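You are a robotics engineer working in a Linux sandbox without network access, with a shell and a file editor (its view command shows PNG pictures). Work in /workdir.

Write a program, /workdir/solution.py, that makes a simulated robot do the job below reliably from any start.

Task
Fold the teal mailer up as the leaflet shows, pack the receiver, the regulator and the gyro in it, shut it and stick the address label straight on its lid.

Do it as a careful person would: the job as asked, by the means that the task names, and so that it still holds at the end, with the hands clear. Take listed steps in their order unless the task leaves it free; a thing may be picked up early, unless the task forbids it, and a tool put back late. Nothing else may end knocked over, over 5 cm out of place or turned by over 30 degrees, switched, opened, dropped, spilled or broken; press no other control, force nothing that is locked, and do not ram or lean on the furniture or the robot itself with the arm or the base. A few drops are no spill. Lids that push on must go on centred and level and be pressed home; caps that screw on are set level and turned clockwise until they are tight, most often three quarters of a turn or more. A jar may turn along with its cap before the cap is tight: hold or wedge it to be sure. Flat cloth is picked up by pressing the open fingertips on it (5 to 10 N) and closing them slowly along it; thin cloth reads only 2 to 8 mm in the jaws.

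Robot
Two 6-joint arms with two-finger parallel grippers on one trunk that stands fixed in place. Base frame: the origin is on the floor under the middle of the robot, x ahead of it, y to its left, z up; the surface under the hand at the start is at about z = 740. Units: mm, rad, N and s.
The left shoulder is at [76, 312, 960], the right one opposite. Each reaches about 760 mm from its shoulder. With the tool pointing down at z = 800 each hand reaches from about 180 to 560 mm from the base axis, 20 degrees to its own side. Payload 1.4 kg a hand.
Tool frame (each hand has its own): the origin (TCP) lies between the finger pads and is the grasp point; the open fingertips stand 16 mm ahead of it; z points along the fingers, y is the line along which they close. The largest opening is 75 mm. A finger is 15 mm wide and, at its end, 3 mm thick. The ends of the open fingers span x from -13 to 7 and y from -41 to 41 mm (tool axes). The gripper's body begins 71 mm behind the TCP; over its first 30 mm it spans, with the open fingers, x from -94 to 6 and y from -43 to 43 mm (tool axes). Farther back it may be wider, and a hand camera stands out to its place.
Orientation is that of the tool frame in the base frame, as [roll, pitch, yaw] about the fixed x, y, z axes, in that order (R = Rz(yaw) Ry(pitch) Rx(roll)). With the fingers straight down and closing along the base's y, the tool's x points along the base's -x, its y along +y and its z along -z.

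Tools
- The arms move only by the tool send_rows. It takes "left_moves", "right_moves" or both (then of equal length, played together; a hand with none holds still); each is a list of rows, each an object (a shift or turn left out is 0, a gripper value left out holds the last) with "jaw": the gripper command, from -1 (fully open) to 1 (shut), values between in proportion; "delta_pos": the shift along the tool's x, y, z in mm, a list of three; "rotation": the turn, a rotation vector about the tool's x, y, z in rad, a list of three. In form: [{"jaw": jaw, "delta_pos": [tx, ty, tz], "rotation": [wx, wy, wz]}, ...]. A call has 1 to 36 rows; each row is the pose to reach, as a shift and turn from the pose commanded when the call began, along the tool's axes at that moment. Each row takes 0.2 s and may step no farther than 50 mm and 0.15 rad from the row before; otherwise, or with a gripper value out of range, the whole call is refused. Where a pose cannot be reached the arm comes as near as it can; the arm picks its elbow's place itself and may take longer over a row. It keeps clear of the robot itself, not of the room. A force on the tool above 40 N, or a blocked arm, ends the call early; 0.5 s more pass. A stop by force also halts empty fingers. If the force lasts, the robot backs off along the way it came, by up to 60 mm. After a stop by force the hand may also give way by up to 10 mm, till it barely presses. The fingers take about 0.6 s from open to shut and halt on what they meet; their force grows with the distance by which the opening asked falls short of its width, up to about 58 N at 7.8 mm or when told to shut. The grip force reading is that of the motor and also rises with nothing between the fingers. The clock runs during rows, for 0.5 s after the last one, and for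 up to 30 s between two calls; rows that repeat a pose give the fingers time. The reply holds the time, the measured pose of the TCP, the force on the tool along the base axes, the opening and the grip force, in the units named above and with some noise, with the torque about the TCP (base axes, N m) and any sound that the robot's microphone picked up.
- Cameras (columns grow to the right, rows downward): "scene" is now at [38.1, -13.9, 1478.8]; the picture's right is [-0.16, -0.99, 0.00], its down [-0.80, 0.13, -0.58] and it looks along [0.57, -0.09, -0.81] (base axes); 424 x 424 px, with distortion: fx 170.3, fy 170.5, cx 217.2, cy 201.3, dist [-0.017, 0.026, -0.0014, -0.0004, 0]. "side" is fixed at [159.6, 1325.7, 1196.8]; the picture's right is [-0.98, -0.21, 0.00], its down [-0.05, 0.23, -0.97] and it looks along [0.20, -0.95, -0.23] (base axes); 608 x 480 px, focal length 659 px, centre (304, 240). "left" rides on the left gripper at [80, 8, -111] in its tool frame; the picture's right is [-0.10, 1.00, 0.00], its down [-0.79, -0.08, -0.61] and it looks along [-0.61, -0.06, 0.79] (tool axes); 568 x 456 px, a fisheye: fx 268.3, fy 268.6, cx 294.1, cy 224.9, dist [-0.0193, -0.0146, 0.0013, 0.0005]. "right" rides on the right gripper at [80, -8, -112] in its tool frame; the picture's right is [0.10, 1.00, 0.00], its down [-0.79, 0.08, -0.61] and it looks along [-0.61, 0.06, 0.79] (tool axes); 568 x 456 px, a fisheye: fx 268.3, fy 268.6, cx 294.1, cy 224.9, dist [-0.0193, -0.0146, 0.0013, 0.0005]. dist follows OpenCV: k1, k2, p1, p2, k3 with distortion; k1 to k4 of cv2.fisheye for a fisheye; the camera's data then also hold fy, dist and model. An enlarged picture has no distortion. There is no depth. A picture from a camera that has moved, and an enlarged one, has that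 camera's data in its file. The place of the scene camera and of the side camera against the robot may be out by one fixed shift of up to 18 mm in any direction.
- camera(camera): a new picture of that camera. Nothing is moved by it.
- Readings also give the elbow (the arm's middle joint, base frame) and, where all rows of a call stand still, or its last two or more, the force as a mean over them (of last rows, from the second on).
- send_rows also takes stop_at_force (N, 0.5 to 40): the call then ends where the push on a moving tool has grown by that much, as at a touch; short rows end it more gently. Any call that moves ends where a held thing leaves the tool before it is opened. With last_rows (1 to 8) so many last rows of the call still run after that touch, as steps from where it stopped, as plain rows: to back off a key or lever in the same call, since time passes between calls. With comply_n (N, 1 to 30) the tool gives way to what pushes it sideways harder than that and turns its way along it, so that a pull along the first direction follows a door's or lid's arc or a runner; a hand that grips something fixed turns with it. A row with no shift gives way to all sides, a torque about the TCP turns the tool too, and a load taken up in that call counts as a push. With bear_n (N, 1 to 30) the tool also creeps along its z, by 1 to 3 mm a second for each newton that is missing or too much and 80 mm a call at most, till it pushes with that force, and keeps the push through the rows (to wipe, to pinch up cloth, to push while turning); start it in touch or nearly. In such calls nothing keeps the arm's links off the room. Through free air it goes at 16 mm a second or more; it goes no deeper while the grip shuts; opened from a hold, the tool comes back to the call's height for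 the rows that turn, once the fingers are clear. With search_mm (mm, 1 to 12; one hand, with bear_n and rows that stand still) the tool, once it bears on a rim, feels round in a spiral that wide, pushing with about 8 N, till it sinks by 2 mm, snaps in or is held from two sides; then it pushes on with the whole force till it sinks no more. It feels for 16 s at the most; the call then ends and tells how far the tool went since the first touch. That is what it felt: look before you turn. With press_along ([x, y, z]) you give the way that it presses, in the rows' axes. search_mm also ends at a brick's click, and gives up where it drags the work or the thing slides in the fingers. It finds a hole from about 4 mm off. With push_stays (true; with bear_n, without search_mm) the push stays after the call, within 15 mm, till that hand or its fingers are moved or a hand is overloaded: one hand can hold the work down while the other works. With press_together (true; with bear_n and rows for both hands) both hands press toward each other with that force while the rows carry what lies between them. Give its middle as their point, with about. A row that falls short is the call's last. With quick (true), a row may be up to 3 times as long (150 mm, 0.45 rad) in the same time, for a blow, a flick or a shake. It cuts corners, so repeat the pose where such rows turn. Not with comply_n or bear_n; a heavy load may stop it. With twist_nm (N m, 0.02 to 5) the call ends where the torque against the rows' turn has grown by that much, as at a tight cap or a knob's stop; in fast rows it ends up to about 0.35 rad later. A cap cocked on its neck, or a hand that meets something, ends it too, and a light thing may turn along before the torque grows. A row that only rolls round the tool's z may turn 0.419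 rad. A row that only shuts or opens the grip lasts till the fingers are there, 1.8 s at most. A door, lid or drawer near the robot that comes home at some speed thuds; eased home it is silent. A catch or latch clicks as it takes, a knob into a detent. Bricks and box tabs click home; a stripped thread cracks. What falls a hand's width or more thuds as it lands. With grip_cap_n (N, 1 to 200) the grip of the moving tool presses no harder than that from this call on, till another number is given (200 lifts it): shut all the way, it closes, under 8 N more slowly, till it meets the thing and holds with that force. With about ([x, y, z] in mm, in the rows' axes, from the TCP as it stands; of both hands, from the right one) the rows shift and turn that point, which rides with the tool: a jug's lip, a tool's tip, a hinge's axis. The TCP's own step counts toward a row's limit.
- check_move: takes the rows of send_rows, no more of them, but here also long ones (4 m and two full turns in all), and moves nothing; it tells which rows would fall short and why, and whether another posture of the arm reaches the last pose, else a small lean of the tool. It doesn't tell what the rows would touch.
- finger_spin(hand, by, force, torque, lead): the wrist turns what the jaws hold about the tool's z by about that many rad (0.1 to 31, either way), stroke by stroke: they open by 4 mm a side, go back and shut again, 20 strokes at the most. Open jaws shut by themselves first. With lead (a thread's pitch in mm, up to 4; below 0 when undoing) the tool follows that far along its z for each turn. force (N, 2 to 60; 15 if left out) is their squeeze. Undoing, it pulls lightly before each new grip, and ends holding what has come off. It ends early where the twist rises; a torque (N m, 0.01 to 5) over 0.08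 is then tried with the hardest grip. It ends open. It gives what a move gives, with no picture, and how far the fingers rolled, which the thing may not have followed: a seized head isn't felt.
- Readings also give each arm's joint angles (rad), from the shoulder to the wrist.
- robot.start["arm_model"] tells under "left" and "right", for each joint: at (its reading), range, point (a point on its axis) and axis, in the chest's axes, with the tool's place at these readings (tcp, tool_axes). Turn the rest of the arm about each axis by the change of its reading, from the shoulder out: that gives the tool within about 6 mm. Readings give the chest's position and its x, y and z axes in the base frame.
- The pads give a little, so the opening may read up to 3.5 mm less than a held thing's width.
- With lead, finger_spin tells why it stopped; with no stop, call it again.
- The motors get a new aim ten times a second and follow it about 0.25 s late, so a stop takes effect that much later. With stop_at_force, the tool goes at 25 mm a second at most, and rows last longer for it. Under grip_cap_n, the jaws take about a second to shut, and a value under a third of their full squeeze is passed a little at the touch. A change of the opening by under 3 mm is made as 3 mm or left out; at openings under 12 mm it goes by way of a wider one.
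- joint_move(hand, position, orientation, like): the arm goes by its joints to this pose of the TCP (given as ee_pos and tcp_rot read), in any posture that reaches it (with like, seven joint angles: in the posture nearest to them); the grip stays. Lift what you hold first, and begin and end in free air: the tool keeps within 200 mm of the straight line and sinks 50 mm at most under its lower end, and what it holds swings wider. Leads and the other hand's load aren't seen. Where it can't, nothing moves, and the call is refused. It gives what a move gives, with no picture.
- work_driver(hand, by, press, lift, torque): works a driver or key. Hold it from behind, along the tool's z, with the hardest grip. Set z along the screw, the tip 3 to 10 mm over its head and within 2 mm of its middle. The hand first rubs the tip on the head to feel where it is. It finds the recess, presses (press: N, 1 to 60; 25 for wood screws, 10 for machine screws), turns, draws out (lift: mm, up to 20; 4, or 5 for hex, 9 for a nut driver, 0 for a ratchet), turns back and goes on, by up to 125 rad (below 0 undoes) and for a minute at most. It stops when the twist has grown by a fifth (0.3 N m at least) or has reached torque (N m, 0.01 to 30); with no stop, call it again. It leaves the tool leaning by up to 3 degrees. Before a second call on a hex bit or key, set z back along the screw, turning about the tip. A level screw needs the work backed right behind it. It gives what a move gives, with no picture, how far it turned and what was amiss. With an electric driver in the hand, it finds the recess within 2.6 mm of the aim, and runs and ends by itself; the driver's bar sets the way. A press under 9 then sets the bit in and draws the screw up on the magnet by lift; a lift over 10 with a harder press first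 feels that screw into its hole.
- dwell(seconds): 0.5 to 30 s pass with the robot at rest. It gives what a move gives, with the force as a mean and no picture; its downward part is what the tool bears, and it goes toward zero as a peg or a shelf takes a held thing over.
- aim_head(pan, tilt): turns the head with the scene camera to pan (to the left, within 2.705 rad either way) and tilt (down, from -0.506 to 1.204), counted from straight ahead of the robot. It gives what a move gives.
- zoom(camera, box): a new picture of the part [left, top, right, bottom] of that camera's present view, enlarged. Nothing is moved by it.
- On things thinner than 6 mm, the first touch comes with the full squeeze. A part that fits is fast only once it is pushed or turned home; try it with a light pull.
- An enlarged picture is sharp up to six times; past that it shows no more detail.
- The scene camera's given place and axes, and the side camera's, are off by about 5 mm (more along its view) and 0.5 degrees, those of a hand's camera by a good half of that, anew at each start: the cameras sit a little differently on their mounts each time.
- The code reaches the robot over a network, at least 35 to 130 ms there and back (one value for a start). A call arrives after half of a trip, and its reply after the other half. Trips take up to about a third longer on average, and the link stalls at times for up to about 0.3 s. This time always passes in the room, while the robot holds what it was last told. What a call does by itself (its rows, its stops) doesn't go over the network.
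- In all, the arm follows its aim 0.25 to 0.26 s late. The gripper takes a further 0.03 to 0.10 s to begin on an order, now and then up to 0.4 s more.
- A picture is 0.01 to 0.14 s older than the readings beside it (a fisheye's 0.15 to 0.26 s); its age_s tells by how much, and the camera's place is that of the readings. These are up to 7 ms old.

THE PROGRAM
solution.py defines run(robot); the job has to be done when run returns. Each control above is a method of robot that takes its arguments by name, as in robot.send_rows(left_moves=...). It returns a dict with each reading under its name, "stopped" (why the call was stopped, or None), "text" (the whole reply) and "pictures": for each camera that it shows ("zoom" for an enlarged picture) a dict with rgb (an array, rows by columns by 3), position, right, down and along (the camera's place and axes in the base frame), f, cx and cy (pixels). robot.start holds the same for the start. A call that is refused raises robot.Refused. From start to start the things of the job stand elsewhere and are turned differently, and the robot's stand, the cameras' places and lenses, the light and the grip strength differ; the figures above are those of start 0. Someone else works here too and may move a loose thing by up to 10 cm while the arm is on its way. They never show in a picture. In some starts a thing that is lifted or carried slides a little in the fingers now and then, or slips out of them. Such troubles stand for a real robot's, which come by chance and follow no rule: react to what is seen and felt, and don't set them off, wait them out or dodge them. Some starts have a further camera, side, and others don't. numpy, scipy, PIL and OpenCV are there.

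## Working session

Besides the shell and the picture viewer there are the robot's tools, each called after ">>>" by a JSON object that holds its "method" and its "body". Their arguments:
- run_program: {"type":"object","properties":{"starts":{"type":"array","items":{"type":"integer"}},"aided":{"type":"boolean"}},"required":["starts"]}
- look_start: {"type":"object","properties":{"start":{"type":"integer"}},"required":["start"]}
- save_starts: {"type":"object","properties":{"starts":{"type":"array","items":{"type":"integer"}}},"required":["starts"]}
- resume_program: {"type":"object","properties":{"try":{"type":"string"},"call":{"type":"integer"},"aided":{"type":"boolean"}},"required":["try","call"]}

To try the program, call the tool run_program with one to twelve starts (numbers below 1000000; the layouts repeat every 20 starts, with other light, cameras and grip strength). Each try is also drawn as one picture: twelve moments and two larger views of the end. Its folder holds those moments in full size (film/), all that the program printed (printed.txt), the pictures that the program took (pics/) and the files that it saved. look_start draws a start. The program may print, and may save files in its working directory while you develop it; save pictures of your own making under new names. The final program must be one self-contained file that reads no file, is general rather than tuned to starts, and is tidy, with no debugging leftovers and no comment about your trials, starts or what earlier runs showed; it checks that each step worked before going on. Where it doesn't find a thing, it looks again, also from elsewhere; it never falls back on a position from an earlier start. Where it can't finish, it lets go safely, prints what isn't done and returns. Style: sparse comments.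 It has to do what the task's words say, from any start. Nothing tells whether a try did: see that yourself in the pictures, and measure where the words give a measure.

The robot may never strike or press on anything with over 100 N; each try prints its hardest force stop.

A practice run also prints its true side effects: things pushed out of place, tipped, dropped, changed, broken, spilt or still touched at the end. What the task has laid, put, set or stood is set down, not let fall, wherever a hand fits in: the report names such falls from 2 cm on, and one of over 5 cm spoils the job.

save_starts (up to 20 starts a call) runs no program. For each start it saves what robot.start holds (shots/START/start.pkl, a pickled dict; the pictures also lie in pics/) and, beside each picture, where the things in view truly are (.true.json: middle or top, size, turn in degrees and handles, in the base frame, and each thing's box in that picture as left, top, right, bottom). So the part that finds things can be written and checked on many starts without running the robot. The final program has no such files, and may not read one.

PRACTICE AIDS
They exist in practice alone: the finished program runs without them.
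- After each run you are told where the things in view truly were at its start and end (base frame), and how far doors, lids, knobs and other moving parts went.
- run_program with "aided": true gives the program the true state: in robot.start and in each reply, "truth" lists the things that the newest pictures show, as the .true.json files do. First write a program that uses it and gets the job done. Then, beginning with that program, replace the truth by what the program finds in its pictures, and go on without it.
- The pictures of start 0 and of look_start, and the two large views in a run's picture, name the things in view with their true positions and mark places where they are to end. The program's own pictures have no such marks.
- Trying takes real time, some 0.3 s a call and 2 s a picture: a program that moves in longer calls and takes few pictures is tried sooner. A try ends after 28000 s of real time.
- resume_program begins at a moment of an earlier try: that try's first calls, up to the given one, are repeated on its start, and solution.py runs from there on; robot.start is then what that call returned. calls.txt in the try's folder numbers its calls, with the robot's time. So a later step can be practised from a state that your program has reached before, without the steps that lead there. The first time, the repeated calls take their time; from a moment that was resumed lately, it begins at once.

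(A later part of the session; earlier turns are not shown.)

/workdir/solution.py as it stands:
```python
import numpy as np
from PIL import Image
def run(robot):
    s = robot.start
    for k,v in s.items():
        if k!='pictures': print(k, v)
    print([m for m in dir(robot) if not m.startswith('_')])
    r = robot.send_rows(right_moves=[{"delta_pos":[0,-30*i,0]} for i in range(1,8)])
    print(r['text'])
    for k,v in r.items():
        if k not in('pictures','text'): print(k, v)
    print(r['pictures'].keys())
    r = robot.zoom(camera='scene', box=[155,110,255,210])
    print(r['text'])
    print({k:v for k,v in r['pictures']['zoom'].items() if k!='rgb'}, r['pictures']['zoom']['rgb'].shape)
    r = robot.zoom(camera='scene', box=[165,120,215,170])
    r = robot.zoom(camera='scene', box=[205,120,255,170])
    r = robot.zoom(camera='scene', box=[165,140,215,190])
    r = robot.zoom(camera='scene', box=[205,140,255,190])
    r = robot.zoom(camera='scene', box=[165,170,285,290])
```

View /workdir/runs/002_start0/film.png

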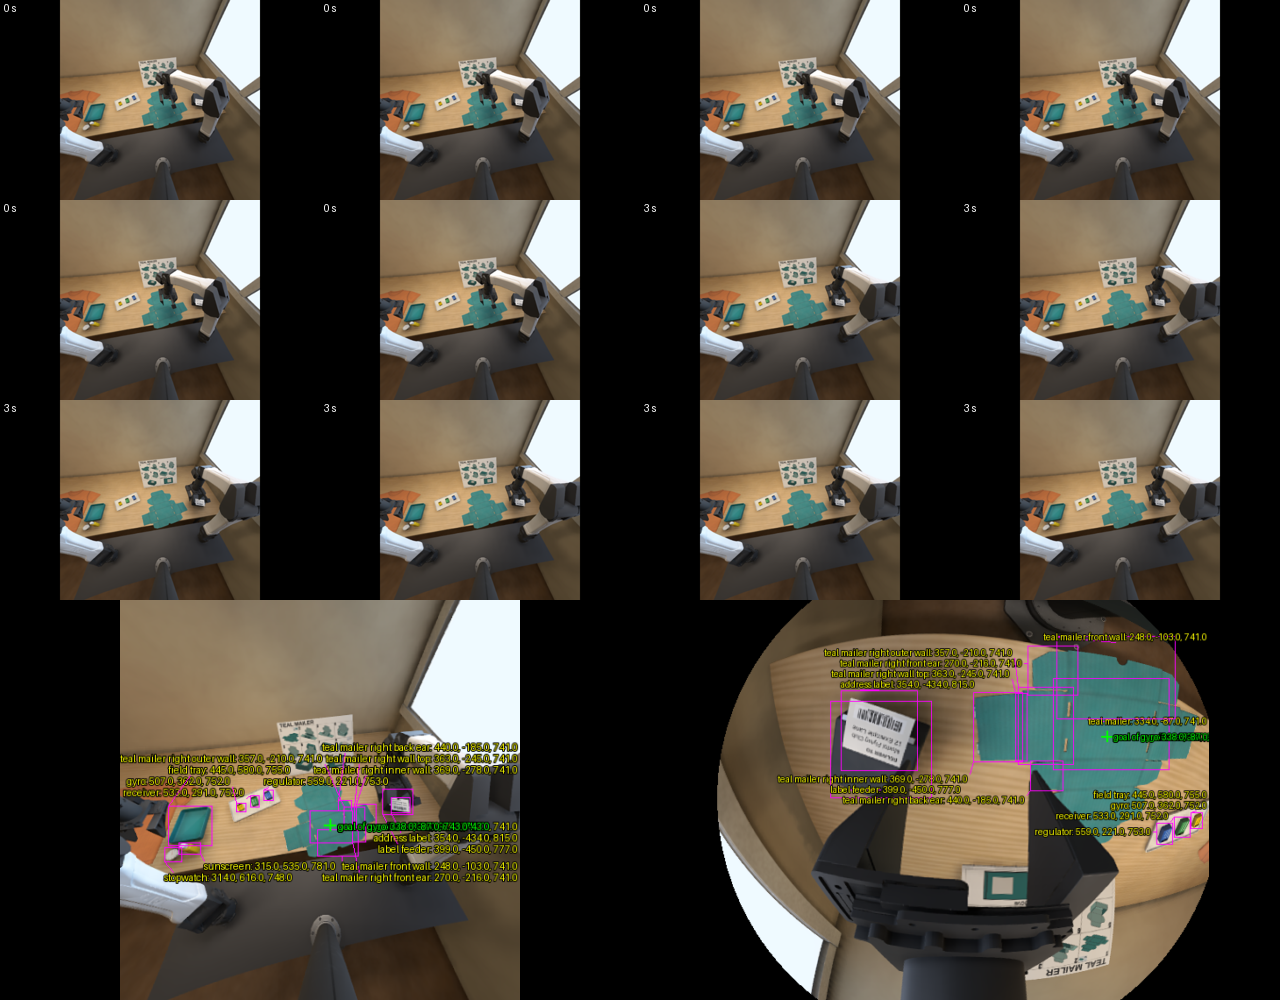

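```bash
cd /workdir; python3 -c "
from PIL import Image
ims=[Image.open(f'runs/002_start0/pics/00{i}_zoom.png') for i in range(2,8)]
o=Image.new('RGB',(424*3,424*2))
for i,m in enumerate(ims): o.paste(m,((i%3)*424,(i//3)*424))
o.save('pics/a.png')"
```

```text
(no output)
```

View /workdir/pics/a.png

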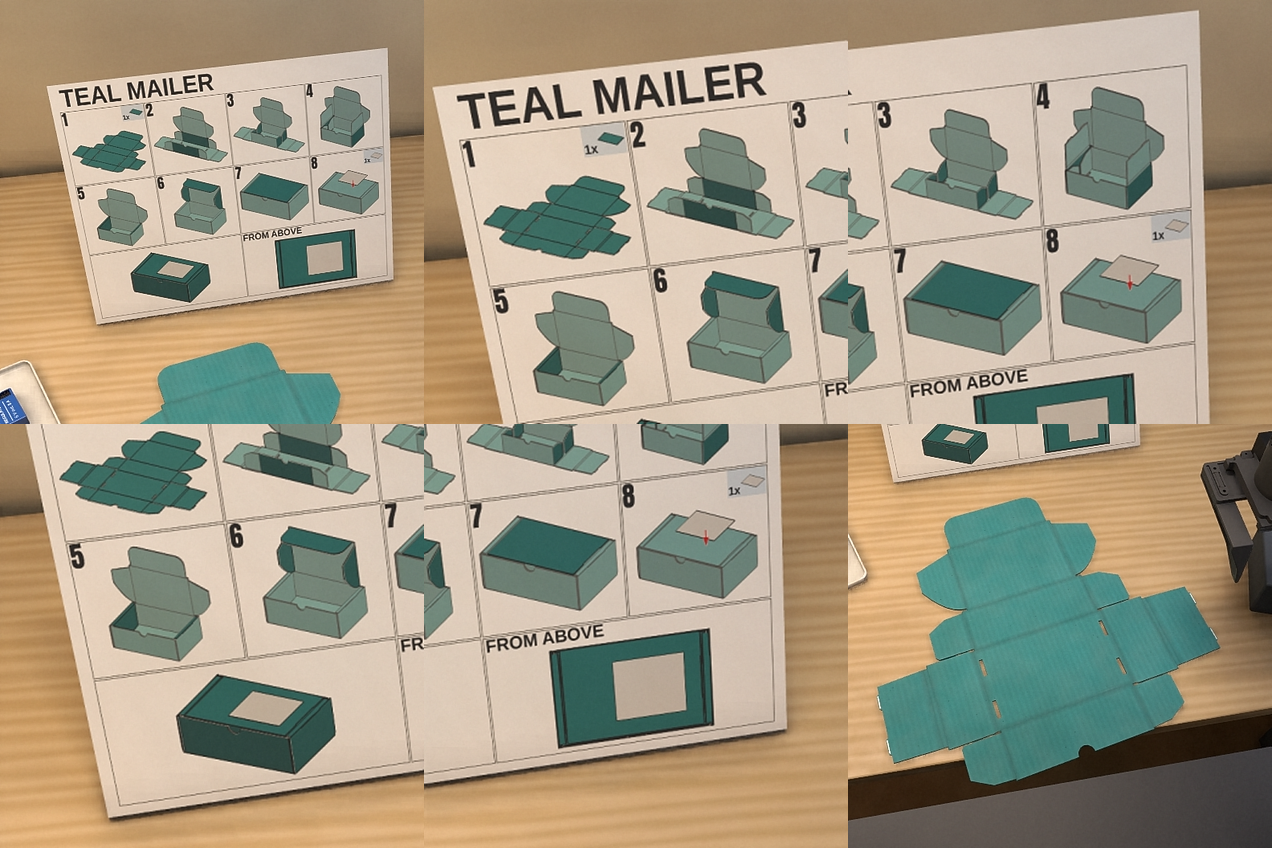

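```bash
cd /workdir; cat > dump.py <<'EOF'
import pickle, json, glob, numpy as np
for s in range(20):
    st=pickle.load(open(f'shots/{s}/start.pkl','rb'))
    T={}
    for f in glob.glob(f'shots/{s}/pics/*.true.json'):
        for t in json.load(open(f))['things']: T[t['name']]=t
    print(s,'L',st['left_ee_pos'],'R',st['right_ee_pos'],st['head pan, tilt'],st['chest position'],{k:v['rgb'].shape[:2] for k,v in st['pictures'].items()})
    print('   ', '; '.join(f"{n} {[int(x) for x in t.get('centre',t.get('top'))]} {[int(x) for x in t['size']]} {int(t['yaw'])}" for n,t in T.items() if 'size' in t))
EOF
python3 dump.py
python3 -c "
from PIL import Image
o=Image.new('RGB',(320*5,240*4))
for s in range(20):
    m=Image.open(f'shots/{s}/pics/000_scene.png'); w,h=m.size
    m=m.crop((0,int(h*.15),w,int(h*.15)+int(w*.75))).resize((320,240),Image.LANCZOS)
    o.paste(m,((s%5)*320,(s//5)*240))
o.save('pics/a.png')"
```

```text
0 L [311.9, 537.5, 957.1] R [317.5, -105.8, 956.9] [-0.164, 0.949] [-0.0, 0.0, 960.0] {'scene': (424, 424), 'right': (456, 568), 'left': (456, 568), 'side': (480, 608)}
    teal mailer [334, -87, 741] [186, 113, 3] -80; receiver [533, 291, 752] [56, 34, 16] 17; teal mailer inside [338, -87, 743] [142, 86] -80; regulator [559, 221, 753] [52, 32, 18] 24; gyro [507, 362, 752] [42, 30, 16] 26; address label [354, -434, 815] [85, 70, 0] -109; sunscreen [315, 535, 781] [40, 26, 82] -100; stopwatch [314, 616, 748] [52, 60, 17] -75; field tray [445, 580, 755] [170, 130, 30] 0
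1 L [316.8, 327.8, 956.6] R [272.1, -27.9, 957.1] [-0.019, 1.201] [0.0, 0.0, 960.0] {'scene': (424, 424), 'right': (456, 568), 'left': (456, 568), 'side': (480, 608)}
    teal mailer [237, 4, 741] [186, 113, 3] -77; receiver [443, 393, 752] [56, 34, 16] 61; teal mailer inside [241, 5, 743] [142, 86] -77; regulator [510, 360, 753] [52, 32, 18] 68; gyro [376, 426, 752] [42, 30, 16] 70; address label [278, -338, 815] [85, 70, 0] -98; spares tray [443, 393, 746] [140, 250, 12] 64
2 L [224.0, 506.3, 996.1] R [268.6, -44.7, 957.5] [-0.086, 1.14] [0.2, 0.1, 959.9] {'scene': (424, 424), 'right': (456, 568), 'left': (456, 568), 'side': (480, 608)}
    teal mailer [294, -36, 741] [186, 113, 3] -70; receiver [483, 345, 752] [56, 34, 16] 46; teal mailer inside [298, -34, 743] [142, 86] -70; regulator [540, 296, 753] [52, 32, 18] 53; gyro [426, 394, 752] [42, 30, 16] 55; address label [249, -356, 815] [85, 70, 0] -93; sunscreen [215, 585, 781] [40, 26, 82] -100
3 L [238.7, 599.1, 956.6] R [271.3, -32.3, 995.4] [-0.073, 1.059] [-0.1, -0.0, 960.0] {'scene': (424, 424), 'right': (456, 568), 'left': (456, 568), 'side': (480, 608)}
    teal mailer [259, 39, 741] [186, 113, 3] -109; receiver [484, 353, 752] [56, 34, 16] 71; teal mailer inside [263, 38, 743] [142, 86] -109; regulator [556, 332, 753] [52, 32, 18] 78; gyro [412, 373, 752] [42, 30, 16] 80; address label [272, -309, 815] [85, 70, 0] -116; sunscreen [215, 635, 781] [40, 26, 82] -100; stopwatch [214, 716, 748] [52, 60, 17] -75; field tray [345, 680, 755] [170, 130, 30] 0
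4 L [304.0, 136.2, 957.3] R [313.6, -111.0, 957.6] [-0.19, 1.117] [-0.2, 0.1, 959.9] {'scene': (424, 424), 'right': (456, 568), 'left': (456, 568), 'side': (480, 608)}
    teal mailer [258, -112, 741] [186, 113, 3] -104; receiver [343, 270, 752] [56, 34, 16] -10; teal mailer inside [262, -113, 743] [142, 86] -104; regulator [335, 195, 753] [52, 32, 18] -3; gyro [351, 345, 752] [42, 30, 16] -1; address label [328, -466, 815] [85, 70, 0] -94; spares tray [343, 270, 746] [140, 250, 12] -7
5 L [261.8, 466.7, 956.4] R [314.8, -106.0, 981.7] [-0.295, 0.972] [0.0, -0.1, 960.1] {'scene': (424, 424), 'right': (456, 568), 'left': (456, 568), 'side': (480, 608)}
    teal mailer [399, -82, 741] [186, 113, 3] -75; receiver [596, 251, 752] [56, 34, 16] -116; teal mailer inside [403, -81, 743] [142, 86] -75; regulator [527, 280, 753] [52, 32, 18] -109; gyro [665, 222, 752] [42, 30, 16] -107; address label [391, -485, 815] [85, 70, 0] -70; sunscreen [315, 485, 781] [40, 26, 82] -100; stopwatch [314, 566, 748] [52, 60, 17] -75; field tray [445, 530, 755] [170, 130, 30] 0
6 L [233.7, 492.4, 1017.1] R [317.9, -98.2, 957.6] [-0.204, 1.201] [0.1, -0.0, 959.9] {'scene': (424, 424), 'right': (456, 568), 'left': (456, 568), 'side': (480, 608)}
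    teal mailer [279, -43, 741] [186, 113, 3] -100; receiver [565, 332, 752] [56, 34, 16] 102; teal mailer inside [282, -44, 743] [142, 86] -100; regulator [637, 352, 753] [52, 32, 18] 109; gyro [493, 312, 752] [42, 30, 16] 111; address label [318, -404, 815] [85, 70, 0] -58; sunscreen [265, 585, 781] [40, 26, 82] -100
7 L [317.1, 282.5, 957.4] R [296.9, -404.4, 953.3] [0.023, 1.176] [-0.0, 0.1, 959.9] {'scene': (424, 424), 'right': (456, 568), 'left': (456, 568), 'side': (480, 608)}
    teal mailer [263, -44, 741] [186, 113, 3] -102; receiver [308, 342, 752] [56, 34, 16] -145; teal mailer inside [267, -45, 743] [142, 86] -102; regulator [262, 402, 753] [52, 32, 18] -138; gyro [353, 283, 752] [42, 30, 16] -136; address label [251, -363, 815] [85, 70, 0] -91; label feeder [299, -363, 777] [120, 118, 75] -91; spares tray [308, 342, 746] [140, 250, 12] -142
8 L [297.0, 258.7, 956.5] R [269.2, -50.3, 958.0] [-0.089, 1.185] [-0.1, 0.1, 959.9] {'scene': (424, 424), 'right': (456, 568), 'left': (456, 568), 'side': (480, 608)}
    teal mailer [263, 9, 741] [186, 113, 3] -109; receiver [463, 336, 752] [56, 34, 16] 171; teal mailer inside [267, 8, 743] [142, 86] -109; regulator [470, 411, 753] [52, 32, 18] 178; gyro [455, 262, 752] [42, 30, 16] -180; address label [327, -410, 815] [85, 70, 0] -106
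9 L [352.3, 357.4, 957.0] R [271.3, -2.1, 957.4] [0.045, 0.979] [0.0, -0.1, 960.0] {'scene': (424, 424), 'right': (456, 568), 'left': (456, 568), 'side': (480, 608)}
    teal mailer [394, 142, 741] [186, 113, 3] -101; receiver [649, 411, 752] [56, 34, 16] -37; teal mailer inside [398, 141, 743] [142, 86] -101; regulator [607, 350, 753] [52, 32, 18] -30; gyro [691, 473, 752] [42, 30, 16] -28; address label [433, -299, 815] [85, 70, 0] -89
10 L [292.6, 562.0, 958.2] R [319.1, -95.0, 957.2] [-0.188, 1.087] [-0.0, 0.1, 960.1] {'scene': (424, 424), 'right': (456, 568), 'left': (456, 568), 'side': (480, 608)}
    teal mailer [356, -23, 741] [186, 113, 3] -76; receiver [542, 322, 752] [56, 34, 16] -159; teal mailer inside [360, -22, 743] [142, 86] -76; regulator [512, 390, 753] [52, 32, 18] -152; gyro [572, 253, 752] [42, 30, 16] -150; address label [371, -451, 815] [85, 70, 0] -122; sunscreen [315, 535, 781] [40, 26, 82] -100; stopwatch [314, 616, 748] [52, 60, 17] -75; field tray [445, 580, 755] [170, 130, 30] 0
11 L [241.3, 597.5, 958.3] R [273.0, -4.1, 987.6] [-0.023, 0.976] [-0.2, 0.1, 960.0] {'scene': (424, 424), 'right': (456, 568), 'left': (456, 568), 'side': (480, 608)}
    teal mailer [333, 47, 741] [186, 113, 3] -114; receiver [554, 412, 752] [56, 34, 16] -102; teal mailer inside [337, 45, 743] [142, 86] -114; regulator [480, 424, 753] [52, 32, 18] -95; gyro [628, 400, 752] [42, 30, 16] -93; address label [359, -356, 815] [85, 70, 0] -70; sunscreen [265, 635, 781] [40, 26, 82] -100; stopwatch [264, 716, 748] [52, 60, 17] -75; field tray [395, 680, 755] [170, 130, 30] 0
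12 L [279.9, 570.4, 957.2] R [288.8, -421.7, 954.3] [-0.035, 0.986] [-0.0, 0.0, 960.1] {'scene': (424, 424), 'right': (456, 568), 'left': (456, 568), 'side': (480, 608)}
    teal mailer [411, -11, 741] [186, 113, 3] -71; receiver [618, 360, 752] [56, 34, 16] -156; teal mailer inside [415, -10, 743] [142, 86] -71; regulator [584, 427, 753] [52, 32, 18] -149; gyro [652, 294, 752] [42, 30, 16] -147; address label [442, -373, 815] [85, 70, 0] -59; sunscreen [365, 585, 781] [40, 26, 82] -100; stopwatch [364, 666, 748] [52, 60, 17] -75; label feeder [483, -348, 777] [120, 118, 75] -59; field tray [495, 630, 755] [170, 130, 30] 0
13 L [203.9, 510.6, 1023.7] R [271.6, -15.3, 957.9] [-0.03, 1.033] [-0.1, -0.1, 960.1] {'scene': (424, 424), 'right': (456, 568), 'left': (456, 568), 'side': (480, 608)}
    teal mailer [349, -32, 741] [186, 113, 3] -84; receiver [393, 412, 752] [56, 34, 16] 109; teal mailer inside [353, -32, 743] [142, 86] -84; regulator [462, 440, 753] [52, 32, 18] 116; gyro [323, 383, 752] [42, 30, 16] 118; address label [341, -354, 815] [85, 70, 0] -115; sunscreen [265, 635, 781] [40, 26, 82] -100
14 L [262.9, 462.7, 955.8] R [347.1, -185.6, 956.7] [-0.265, 1.112] [0.1, 0.1, 959.9] {'scene': (424, 424), 'right': (456, 568), 'left': (456, 568), 'side': (480, 608)}
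    teal mailer [374, -110, 741] [186, 113, 3] -62; receiver [519, 252, 752] [56, 34, 16] -121; teal mailer inside [377, -108, 743] [142, 86] -62; regulator [453, 287, 753] [52, 32, 18] -114; gyro [586, 217, 752] [42, 30, 16] -112; address label [410, -433, 815] [85, 70, 0] -81; sunscreen [315, 535, 781] [40, 26, 82] -100; stopwatch [314, 616, 748] [52, 60, 17] -75
15 L [283.8, 327.3, 1018.0] R [272.0, -3.3, 957.5] [-0.002, 1.187] [0.1, 0.2, 960.0] {'scene': (424, 424), 'right': (456, 568), 'left': (456, 568), 'side': (480, 608)}
    teal mailer [257, -3, 741] [186, 113, 3] -98; receiver [355, 417, 752] [56, 34, 16] -84; teal mailer inside [261, -3, 743] [142, 86] -98; regulator [281, 406, 753] [52, 32, 18] -77; gyro [430, 428, 752] [42, 30, 16] -75; address label [252, -333, 815] [85, 70, 0] -98
16 L [356.3, 172.7, 957.8] R [304.2, -134.9, 993.5] [-0.134, 1.182] [0.1, 0.1, 959.9] {'scene': (424, 424), 'right': (456, 568), 'left': (456, 568), 'side': (480, 608)}
    teal mailer [277, -100, 741] [186, 113, 3] -113; receiver [254, 297, 752] [56, 34, 16] 0; teal mailer inside [280, -101, 743] [142, 86] -113; regulator [258, 222, 753] [52, 32, 18] 7; gyro [250, 372, 752] [42, 30, 16] 9; address label [306, -448, 815] [85, 70, 0] -115; spares tray [254, 297, 746] [140, 250, 12] 3
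17 L [255.9, 474.3, 1018.6] R [299.8, -145.4, 976.8] [-0.278, 0.983] [0.1, -0.0, 959.9] {'scene': (424, 424), 'right': (456, 568), 'left': (456, 568), 'side': (480, 608)}
    teal mailer [348, -40, 741] [186, 113, 3] -73; receiver [559, 240, 752] [56, 34, 16] -84; teal mailer inside [351, -39, 743] [142, 86] -73; regulator [485, 229, 753] [52, 32, 18] -77; gyro [633, 252, 752] [42, 30, 16] -75; address label [351, -458, 815] [85, 70, 0] -88; sunscreen [315, 535, 781] [40, 26, 82] -100; stopwatch [314, 616, 748] [52, 60, 17] -75
18 L [211.3, 513.2, 980.3] R [269.9, -46.9, 957.5] [0.01, 1.023] [0.1, -0.1, 960.0] {'scene': (424, 424), 'right': (456, 568), 'left': (456, 568), 'side': (480, 608)}
    teal mailer [311, -14, 741] [186, 113, 3] -72; receiver [422, 374, 752] [56, 34, 16] -10; teal mailer inside [315, -13, 743] [142, 86] -72; regulator [412, 300, 753] [52, 32, 18] -3; gyro [432, 449, 752] [42, 30, 16] -1; address label [358, -368, 815] [85, 70, 0] -70; sunscreen [265, 585, 781] [40, 26, 82] -100
19 L [324.9, 309.9, 998.5] R [272.6, -19.1, 957.0] [0.04, 1.054] [-0.1, 0.1, 960.1] {'scene': (424, 424), 'right': (456, 568), 'left': (456, 568), 'side': (480, 608)}
    teal mailer [281, 49, 741] [186, 113, 3] -76; receiver [439, 394, 752] [56, 34, 16] 28; teal mailer inside [285, 50, 743] [142, 86] -76; regulator [477, 329, 753] [52, 32, 18] 35; gyro [400, 458, 752] [42, 30, 16] 37; address label [305, -338, 815] [85, 70, 0] -80
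```

View /workdir/pics/a.png

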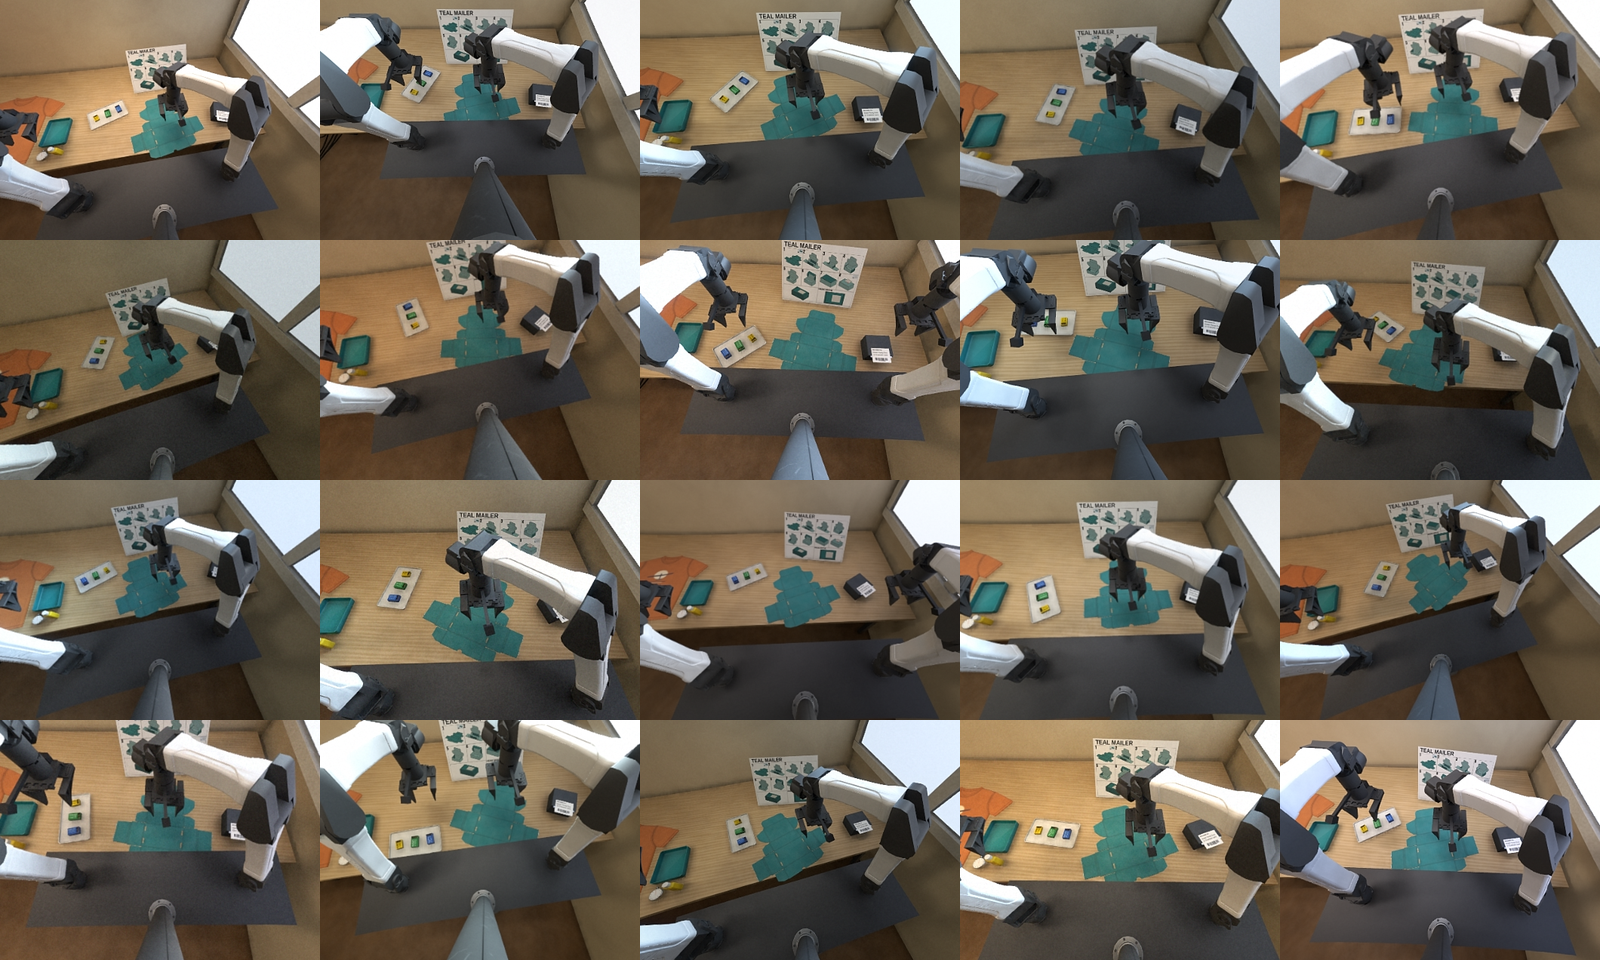

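```bash
cd /workdir; cat > dump2.py <<'EOF'
import pickle, json, glob, numpy as np, collections
D=collections.defaultdict(list)
for s in range(20):
    T={}
    for f in glob.glob(f'shots/{s}/pics/*.true.json'):
        for t in json.load(open(f))['things']: T[t['name']]=t
    m=T['teal mailer']; c=np.array(m['centre']); a=np.radians(m['yaw'])
    R=np.array([[np.cos(a),-np.sin(a),0],[np.sin(a),np.cos(a),0],[0,0,1]])
    for n,t in T.items():
        if 'pivot' in t:
            h=t.get('handles',[[np.nan]*3])[0]
            D[n].append(np.r_[R.T@(np.array(t['centre'])-c),R.T@(np.array(t['pivot'])-c),R.T@np.array(t['axis']),R.T@(np.array(h)-c),t['shut_open']])
np.set_printoptions(precision=1,suppress=True,linewidth=200)
for n,v in D.items(): print(n,len(v),np.mean(v,0))
EOF
python3 dump2.py; python3 - <<'EOF'
import pickle
for s in range(20):
    st=pickle.load(open(f'/workdir/shots/{s}/start.pkl','rb'))
    p=st['pictures']
    print(s, p['scene']['position'], round(p['scene']['f']), round(p['left']['f']), round(p['right']['f']), p['side']['position'] if 'side' in p else None, st['arm_model']['left']['point'][0])
EOF
```

```text
teal mailer front wall 18 [ -0.2 -87.7   0.   -0.1 -56.5   0.   -1.    0.    0.    nan   nan   nan  90.    0. ]
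teal mailer back wall 17 [ 0.1 88.2  0.   0.1 56.6  0.   1.  -0.   0.   nan  nan  nan 90.   0. ]
teal mailer right outer wall 19 [125.1  -0.3   0.   93.3  -0.3   0.   -0.   -1.    0.    nan   nan   nan  90.    0. ]
teal mailer right front ear 17 [114.6 -87.    0.   89.6 -88.9   0.   -0.   -1.    0.  134.3 -83.1   0.   90.    0. ]
teal mailer left outer wall 12 [-124.9    0.4    0.   -93.2    0.3    0.     0.     1.     0.     nan    nan    nan   90.     0. ]
teal mailer left front ear 13 [-115.1  -86.4    0.   -90.   -88.4    0.     0.     1.     0.  -134.6  -82.4    0.    90.     0. ]
teal mailer right back ear 17 [115.2  86.3   0.   90.3  88.5   0.   -0.   -1.    0.  134.6  82.3   0.   90.    0. ]
teal mailer right wall top 15 [159.9  -0.7   0.  156.3  -0.7   0.   -0.   -1.    0.    nan   nan   nan  90.    0. ]
teal mailer lid 5 [  0.7 174.3   0.    0.7 119.1   0.    1.   -0.    0.    nan   nan   nan  90.    0. ]
teal mailer right inner wall 13 [194.1  -0.9   0.  163.1  -0.8   0.   -0.   -1.    0.  217.2  -1.    0.   90.    0. ]
teal mailer right lid wing 2 [106.2 173.4   0.   83.1 171.9   0.   -0.   -1.    0.  129.4 184.6   0.   90.    0. ]
teal mailer left wall top 8 [-159.8    1.     0.  -156.4    0.9    0.     0.     1.     0.     nan    nan    nan   90.     0. ]
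teal mailer left back ear 5 [-114.8   87.1    0.   -89.7   89.3    0.     0.     1.     0.  -133.9   83.3    0.    90.     0. ]
teal mailer left inner wall 6 [-194.1    1.2    0.  -163.     1.     0.     0.     1.     0.  -217.3    1.3    0.    90.     0. ]
0 [  38.1  -13.9 1478.8] 170 268 268 [ 159.6 1325.7 1196.8] [60.0, 300.0, -40.9]
1 [ 1.7700e+01 -1.2000e+00  1.4601e+03] 169 268 268 [ 586.1  859.9 1104.2] [60.0, 300.0, -40.9]
2 [  23.1   -5.9 1464.1] 193 268 268 [ 139.2  966.  1061.1] [60.0, 300.0, -40.9]
3 [  30.2   -5.5 1470. ] 199 268 268 [ 736.9  916.1 1229.9] [60.0, 300.0, -40.9]
4 [  24.1  -13.5 1465.7] 198 268 268 [ 696.   669.5 1280.5] [60.0, 300.0, -40.9]
5 [  34.   -24.3 1477. ] 174 268 268 [-266.9 1076.8 1226.3] [60.0, 300.0, -40.9]
6 [  16.4  -12.9 1460.1] 184 268 268 [ 130.7  922.  1136. ] [60.0, 300.0, -40.9]
7 [  19.9    1.6 1461.6] 195 268 268 [ 182.2 1232.3 1176.3] [60.0, 300.0, -40.9]
8 [  19.    -5.8 1461.1] 224 268 268 [  18.4  852.1 1115.8] [60.0, 300.0, -40.9]
9 [  36.9    3.8 1476.4] 208 268 268 [ -61.5  839.8 1161.4] [60.0, 300.0, -40.9]
10 [  26.6  -13.9 1467.8] 170 268 268 [ 740.5  970.3 1115.1] [60.0, 300.0, -40.9]
11 [  37.3   -1.8 1476.7] 232 268 268 [ -88.2  908.8 1115.4] [60.0, 300.0, -40.9]
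12 [  36.4   -2.9 1475.7] 183 268 268 [ 827.6  898.1 1277.3] [60.0, 300.0, -40.9]
13 [  32.5   -2.3 1471.9] 205 268 268 [  38.5 1250.9 1238.8] [60.0, 300.0, -40.9]
14 [  23.4  -18.8 1466.1] 169 268 268 [  74.1 1203.6 1181.7] [60.0, 300.0, -40.9]
15 [ 1.9000e+01 -1.0000e-01  1.4609e+03] 218 268 268 [ 292.   923.5 1193.4] [60.0, 300.0, -40.9]
16 [  19.    -8.8 1461.3] 197 268 268 [ 426.1  819.  1280.9] [60.0, 300.0, -40.9]
17 [  33.4  -22.6 1476. ] 184 268 268 [ -69.  1495.4 1544.2] [60.0, 300.0, -40.9]
18 [3.3500e+01 8.0000e-01 1.4729e+03] 220 268 268 [ 239.7  929.9 1132.6] [60.0, 300.0, -40.9]
19 [  30.7    3.2 1470.3] 193 268 268 [ 702.1  849.4 1160.2] [60.0, 300.0, -40.9]
```

>>> {"method": "look_start", "body": {"start": 7}}

```text
clock: 0.0
left_ee_pos: [317.1, 282.5, 957.4]
left_tcp_rot: [-3.133, 0.005, 3.14]
left_force: [-0.1, -0.2, 0.2]
left_moment: [-0.02, -0.01, 0.02]
left_gripper_width: 75.0
left_grip_force: 0.0
left_joint angles: [0.054, 0.11, 0.0, 1.799, 1.227, 1.562, 0.052]
left_elbow: [109.1, 296.9, 1221.9]
right_ee_pos: [296.9, -404.4, 953.3]
right_tcp_rot: [-3.133, -0.005, 3.136]
right_force: [-0.4, 0.7, 0.1]
right_moment: [0.03, -0.01, 0.02]
right_gripper_width: 75.0
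right_grip_force: 0.0
right_joint angles: [-0.351, 0.112, 0.0, 1.813, 1.216, 1.581, -0.346]
right_elbow: [107.1, -317.1, 1222.2]
chest position: [-0.0, 0.1, 959.9]
chest axes: [[1.0, 0.0, 0.0], [0.0, 1.0, 0.0], [0.0, 0.0, 1.0]]
head pan, tilt: [0.023, 1.176]
pictures: runs/003_start7/pics/000_scene.png, runs/003_start7/pics/000_right.png, runs/003_start7/pics/000_left.png, runs/003_start7/pics/000_side.png
```

```bash
cd /workdir; python3 -c "
from PIL import Image
o=Image.new('RGB',(608*3,480*2))
for i,s in enumerate([1,3,4,12,16,19]):
    m=Image.open(f'shots/{s}/pics/000_side.png')
    o.paste(m,((i%3)*608,(i//3)*480))
o.save('pics/a.png')"
```

```text
(no output)
```

View /workdir/pics/a.png

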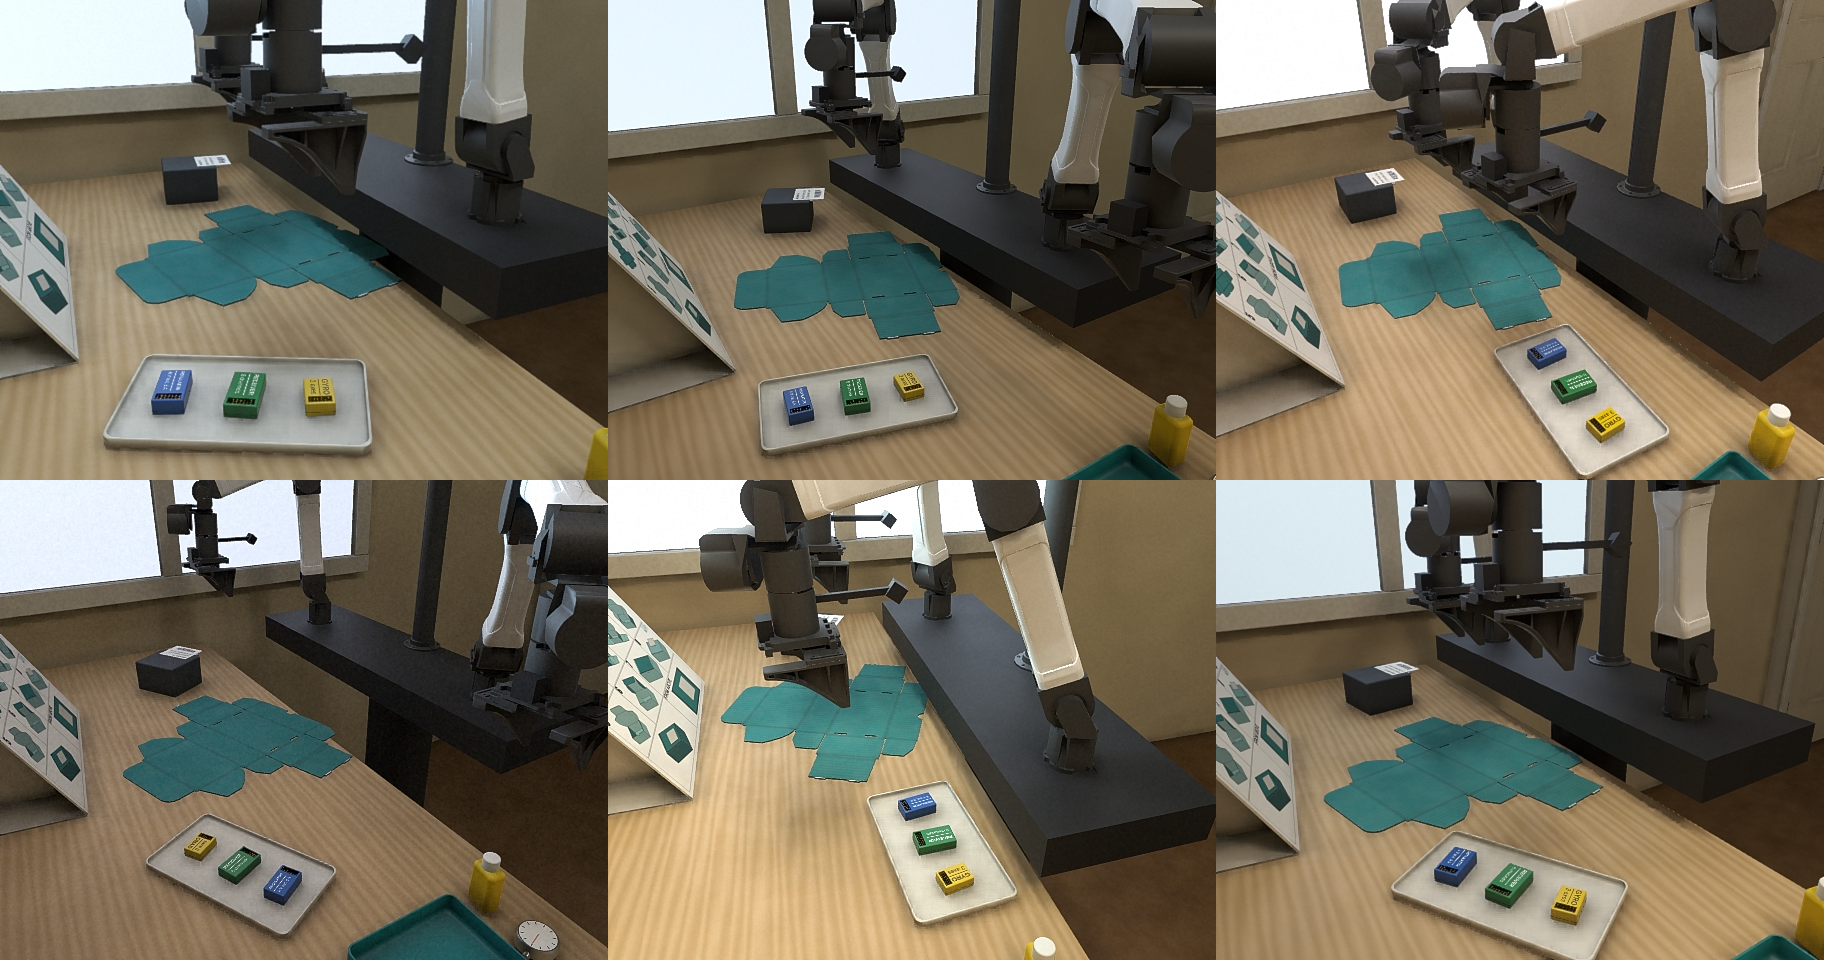

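```bash
cd /workdir; python3 -m pip list 2>/dev/null; which gcc g++ cc
mkdir -p dev; cat > dev/lib0.py <<'EOF'
import pickle
import numpy as np
import cv2
from scipy.spatial.transform import Rotation as Rot
np.set_printoptions(precision=1, suppress=True, linewidth=200)
A = lambda *v: np.array(v, float)
def rz(deg): return Rot.from_euler('z', deg, degrees=True).as_matrix()
def rv(axis, deg): return Rot.from_rotvec(np.array(axis, float)/np.linalg.norm(axis)*np.radians(deg)).as_matrix()
DOWN = np.diag([-1., 1, -1])
LOG = []
class Bot:
    def __init__(s, robot):
        s.robot = robot; s.r = robot.start; s.n = 0
        s.cmd = {h: s.pose(h) for h in ('left', 'right')}
        s.T = {}; s.note(s.r)
    def note(s, r):
        s.r = r if 'left_ee_pos' in r else s.r
        for t in r.get('truth', []): s.T[t['name'].replace('teal mailer ', '')] = t
    def pose(s, h):
        return np.array(s.r[h+'_ee_pos'], float), Rot.from_euler('xyz', s.r[h+'_tcp_rot']).as_matrix()
    def call(s, name, **k):
        r = getattr(s.robot, name)(**k); s.n += 1; s.note(r)
        LOG.append((name, k, {a: b for a, b in r.items()}))
        return r
    def rows(s, h, way, n=None, step=40, astep=0.13):
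        p0, R0 = s.cmd[h]; p, R = p0, R0; out = []
        for w in way:
            q = p if w[0] is None else np.array(w[0], float); Q = R if w[1] is None else w[1]
            d = Rot.from_matrix(R.T@Q).as_rotvec()
            m = n or max(1, int(np.ceil(max(np.linalg.norm(q-p)/step, np.linalg.norm(d)/astep))))
            for i in range(1, m+1):
                pi = p+(q-p)*i/m; Ri = R@Rot.from_rotvec(d*i/m).as_matrix()
                row = {'delta_pos': (R0.T@(pi-p0)).tolist(), 'rotation': Rot.from_matrix(R0.T@Ri).as_rotvec().tolist()}
                if len(w) > 2: row['jaw'] = float(w[2])
                out.append(row)
            p, R = q, Q
        return out, (p, R)
    def go(s, h, *way, step=40, astep=0.13, say=False, **k):
        rows, end = s.rows(h, way, step=step, astep=astep)
        r = s.call('send_rows', **{h+'_moves': rows}, **k)
        s.cmd[h] = end
        if r['stopped']:
            print('  stopped:', r['stopped']); s.cmd[h] = s.pose(h)
        if say: s.say(h)
        return r
    def say(s, h, tag=''):
        p, R = s.pose(h)
        print(f'[{s.n}]', tag, h, p, 'cmd-meas', s.cmd[h][0]-p, 'rot', np.degrees(Rot.from_matrix(s.cmd[h][1]@R.T).as_rotvec()), 'F', s.r[h+'_force'], 'w', s.r[h+'_gripper_width'], s.extra())
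    def extra(s):
        return ' | '.join(l for l in s.r['text'].split('\n') if not l.startswith(('left_', 'right_', 'clock', 'chest', 'head', 'left joints allow', 'right joints allow')))
    def zoom(s, cam, box): return s.call('zoom', camera=cam, box=[float(b) for b in box])['pictures']['zoom']
    def cam(s, cam): return s.call('camera', camera=cam)['pictures'][cam]
    def look(s, cam, P, half):
        c = s.robot.start['pictures'][cam] if cam == 'side' else s.scene
        u = project(c, A(*P)); return s.zoom(cam, [u[0]-half, u[1]-half, u[0]+half, u[1]+half])
def project(c, P):
    d = np.asarray(P, float)-np.array(c['position'])
    x, y, z = d@np.array(c['right']), d@np.array(c['down']), d@np.array(c['along'])
    k = c.get('dist')
    if c.get('model') == 'fisheye':
        r = np.hypot(x, y)+1e-9; t = np.arctan2(r, z)
        t = t*(1+k[0]*t**2+k[1]*t**4+k[2]*t**6+k[3]*t**8); x, y = x*t/r, y*t/r
    else:
        x, y = x/z, y/z
        if k is not None:
            r2 = x*x+y*y; g = 1+k[0]*r2+k[1]*r2**2+k[4]*r2**3
            x, y = x*g+2*k[2]*x*y+k[3]*(r2+2*x*x), y*g+k[2]*(r2+2*y*y)+2*k[3]*x*y
    return np.stack([c['cx']+c['f']*x, c['cy']+c.get('fy', c['f'])*y], -1)
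def save(): pickle.dump(LOG, open('log.pkl', 'wb'))
EOF
cat > dev/e1.py <<'EOF'
def run(robot):
    b = Bot(robot); b.scene = robot.start['pictures']['scene']
    m = b.T['teal mailer']; c = A(*m['centre']); M = rz(m['yaw'])
    b.go('right', (A(330,-330,960), DOWN), say=True)
    for x in (-130, 130):
        for y in (-20, 190):
            b.look('scene', c+M@A(x,y,0), 42)
    b.look('scene', A(*b.T['address label']['centre']), 33)
    # camera looks straight down over the blank
    R = rv([0,1,0], 0)@DOWN
    b.go('right', (c+M@A(0,60,230), DOWN), say=True)
    r = b.cam('right')
    b.go('left', (A(330,150,900), rz(90)@DOWN), say=True)
    b.cam('side'); b.look('side', A(330,150,950), 100); b.cam('scene')
    b.go('left', (None, rz(0)@DOWN), say=True)
    b.look('side', A(330,150,950), 100)
    b.go('left', (None, None, 1),(None, None, 1),(None, None, 1), say=True)
    b.look('side', A(330,150,950), 100)
    b.cam('left')
    b.go('left', (A(330,150,900), rz(90)@DOWN), say=True)
    b.look('side', A(330,150,950), 100)
    save()
EOF
cat > mk <<'EOF'
#!/bin/bash
cd /workdir; cat "$@" > solution.py
EOF
chmod +x mk; ./mk dev/lib0.py dev/e1.py
```

```text
which: no gcc in (/usr/local/sbin:/usr/local/bin:/usr/sbin:/usr/bin:/sbin:/bin)
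which: no g++ in (/usr/local/sbin:/usr/local/bin:/usr/sbin:/usr/bin:/sbin:/bin)
which: no cc in (/usr/local/sbin:/usr/local/bin:/usr/sbin:/usr/bin:/sbin:/bin)
```

>>> {"method": "run_program", "body": {"starts": [7], "aided": true}}

```text
start 7: the program ran to its end; ended at 15 s after 19 calls; force stops 0; side effects: none; picture: runs/004_start7/film.png
truly, at the start (base frame, mm): teal mailer middle [263.0, -44.0, 741.0], turned -102.0 degrees; receiver middle [308.0, 342.0, 752.0], turned -145.0 degrees; teal mailer inside top [267.0, -45.0, 743.0], turned -102.0 degrees; regulator middle [262.0, 402.0, 753.0], turned -138.0 degrees; gyro middle [353.0, 283.0, 752.0], turned -136.0 degrees; address label middle [251.0, -363.0, 815.0], turned -91.0 degrees; label feeder middle [299.0, -363.0, 777.0], turned -91.0 degrees; spares tray middle [308.0, 342.0, 746.0], turned -142.0 degrees; teal mailer left inner wall middle [305.0, 146.0, 741.0], turned to 0.0 degrees (shut 90.0, open 0.0); teal mailer left wall top middle [298.0, 112.0, 741.0], turned to 0.0 degrees (shut 90.0, open 0.0); teal mailer right inner wall middle [221.0, -233.0, 741.0], turned to 0.0 degrees (shut 90.0, open 0.0); teal mailer left outer wall middle [290.0, 78.0, 741.0], turned to -0.0 degrees (shut 90.0, open 0.0); teal mailer right wall top middle [229.0, -200.0, 741.0], turned to 0.0 degrees (shut 90.0, open 0.0); teal mailer left front ear middle [203.0, 87.0, 741.0], turned to -0.0 degrees (shut 90.0, open 0.0); teal mailer right back ear middle [323.0, -175.0, 741.0], turned to 0.0 degrees (shut 90.0, open 0.0); teal mailer left back ear middle [373.0, 50.0, 741.0], turned to 0.0 degrees (shut 90.0, open 0.0)
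truly, at the end (base frame, mm): teal mailer middle [263.0, -44.0, 741.0], turned -102.0 degrees; receiver middle [308.0, 342.0, 752.0], turned -145.0 degrees; teal mailer inside top [267.0, -45.0, 743.0], turned -102.0 degrees; regulator middle [262.0, 402.0, 753.0], turned -138.0 degrees; gyro middle [353.0, 283.0, 752.0], turned -136.0 degrees; address label middle [251.0, -363.0, 815.0], turned -91.0 degrees; teal mailer left inner wall middle [305.0, 146.0, 741.0], turned to 0.0 degrees (shut 90.0, open 0.0); teal mailer left wall top middle [298.0, 112.0, 741.0], turned to 0.0 degrees (shut 90.0, open 0.0); teal mailer left outer wall middle [290.0, 78.0, 741.0], turned to -0.0 degrees (shut 90.0, open 0.0); teal mailer left back ear middle [373.0, 50.0, 741.0], turned to 0.0 degrees (shut 90.0, open 0.0); teal mailer left front ear middle [203.0, 87.0, 741.0], turned to -0.0 degrees (shut 90.0, open 0.0); teal mailer back wall middle [349.0, -63.0, 741.0], turned to -0.0 degrees (shut 90.0, open 0.0); teal mailer left lid wing middle [457.0, 21.0, 741.0], turned to 0.0 degrees (shut 90.0, open 0.0); spares tray middle [308.0, 342.0, 746.0], turned -142.0 degrees; teal mailer lid middle [434.0, -82.0, 741.0], turned to -0.0 degrees (shut 90.0, open 0.0); teal mailer right back ear middle [323.0, -175.0, 741.0], turned to 0.0 degrees (shut 90.0, open 0.0)
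truly, parts that move: teal mailer left inner wall turns from 90 (shut) to 0 (open) degrees: 0 at the start, 0 to 0 on the way, 0 at the end; teal mailer left wall top turns from 90 (shut) to 0 (open) degrees: 0 at the start, 0 to 0 on the way, 0 at the end; teal mailer right inner wall turns from 90 (shut) to 0 (open) degrees: 0 at the start, 0 to 0 on the way, 0 at the end; teal mailer left outer wall turns from 90 (shut) to 0 (open) degrees: -0 at the start, -0 to -0 on the way, -0 at the end; teal mailer right wall top turns from 90 (shut) to 0 (open) degrees: 0 at the start, 0 to 0 on the way, 0 at the end; teal mailer left front ear turns from 90 (shut) to 0 (open) degrees: -0 at the start, -0 to -0 on the way, -0 at the end; teal mailer right back ear turns from 90 (shut) to 0 (open) degrees: 0 at the start, 0 to 0 on the way, 0 at the end; teal mailer left back ear turns from 90 (shut) to 0 (open) degrees: 0 at the start, 0 to 0 on the way, 0 at the end
[1]  right [ 329.3 -331.4  959.1] cmd-meas [0.7 1.4 0.9] rot [ 0.1  0.2 -0.2] F [0.3, -0.1, 0.9] w 75.0 
[7]  right [320.2 -56.7 971.9] cmd-meas [ 1.5  0.2 -0.9] rot [-0.5 -0.1 -0.3] F [-2.3, -2.9, -1.0] w 75.0 
[9]  left [331.2 150.1 902.3] cmd-meas [-1.2 -0.1 -2.3] rot [0.2 0.2 0.2] F [1.2, 0.6, 1.1] w 75.0 
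[13]  left [329.1 151.2 900.8] cmd-meas [ 0.9 -1.2 -0.8] rot [ 0.1  0.2 -0.6] F [-2.0, 0.9, -1.1] w 75.0 
[15]  left [329.4 151.  900.6] cmd-meas [ 0.6 -1.  -0.6] rot [ 0.   0.  -0.4] F [-1.1, 1.1, -1.3] w 0.0 
[18]  left [331.  149.8 899. ] cmd-meas [-1.   0.2  1. ] rot [-0.2 -0.3  0.5] F [1.6, 0.2, 0.6] w 0.0
```

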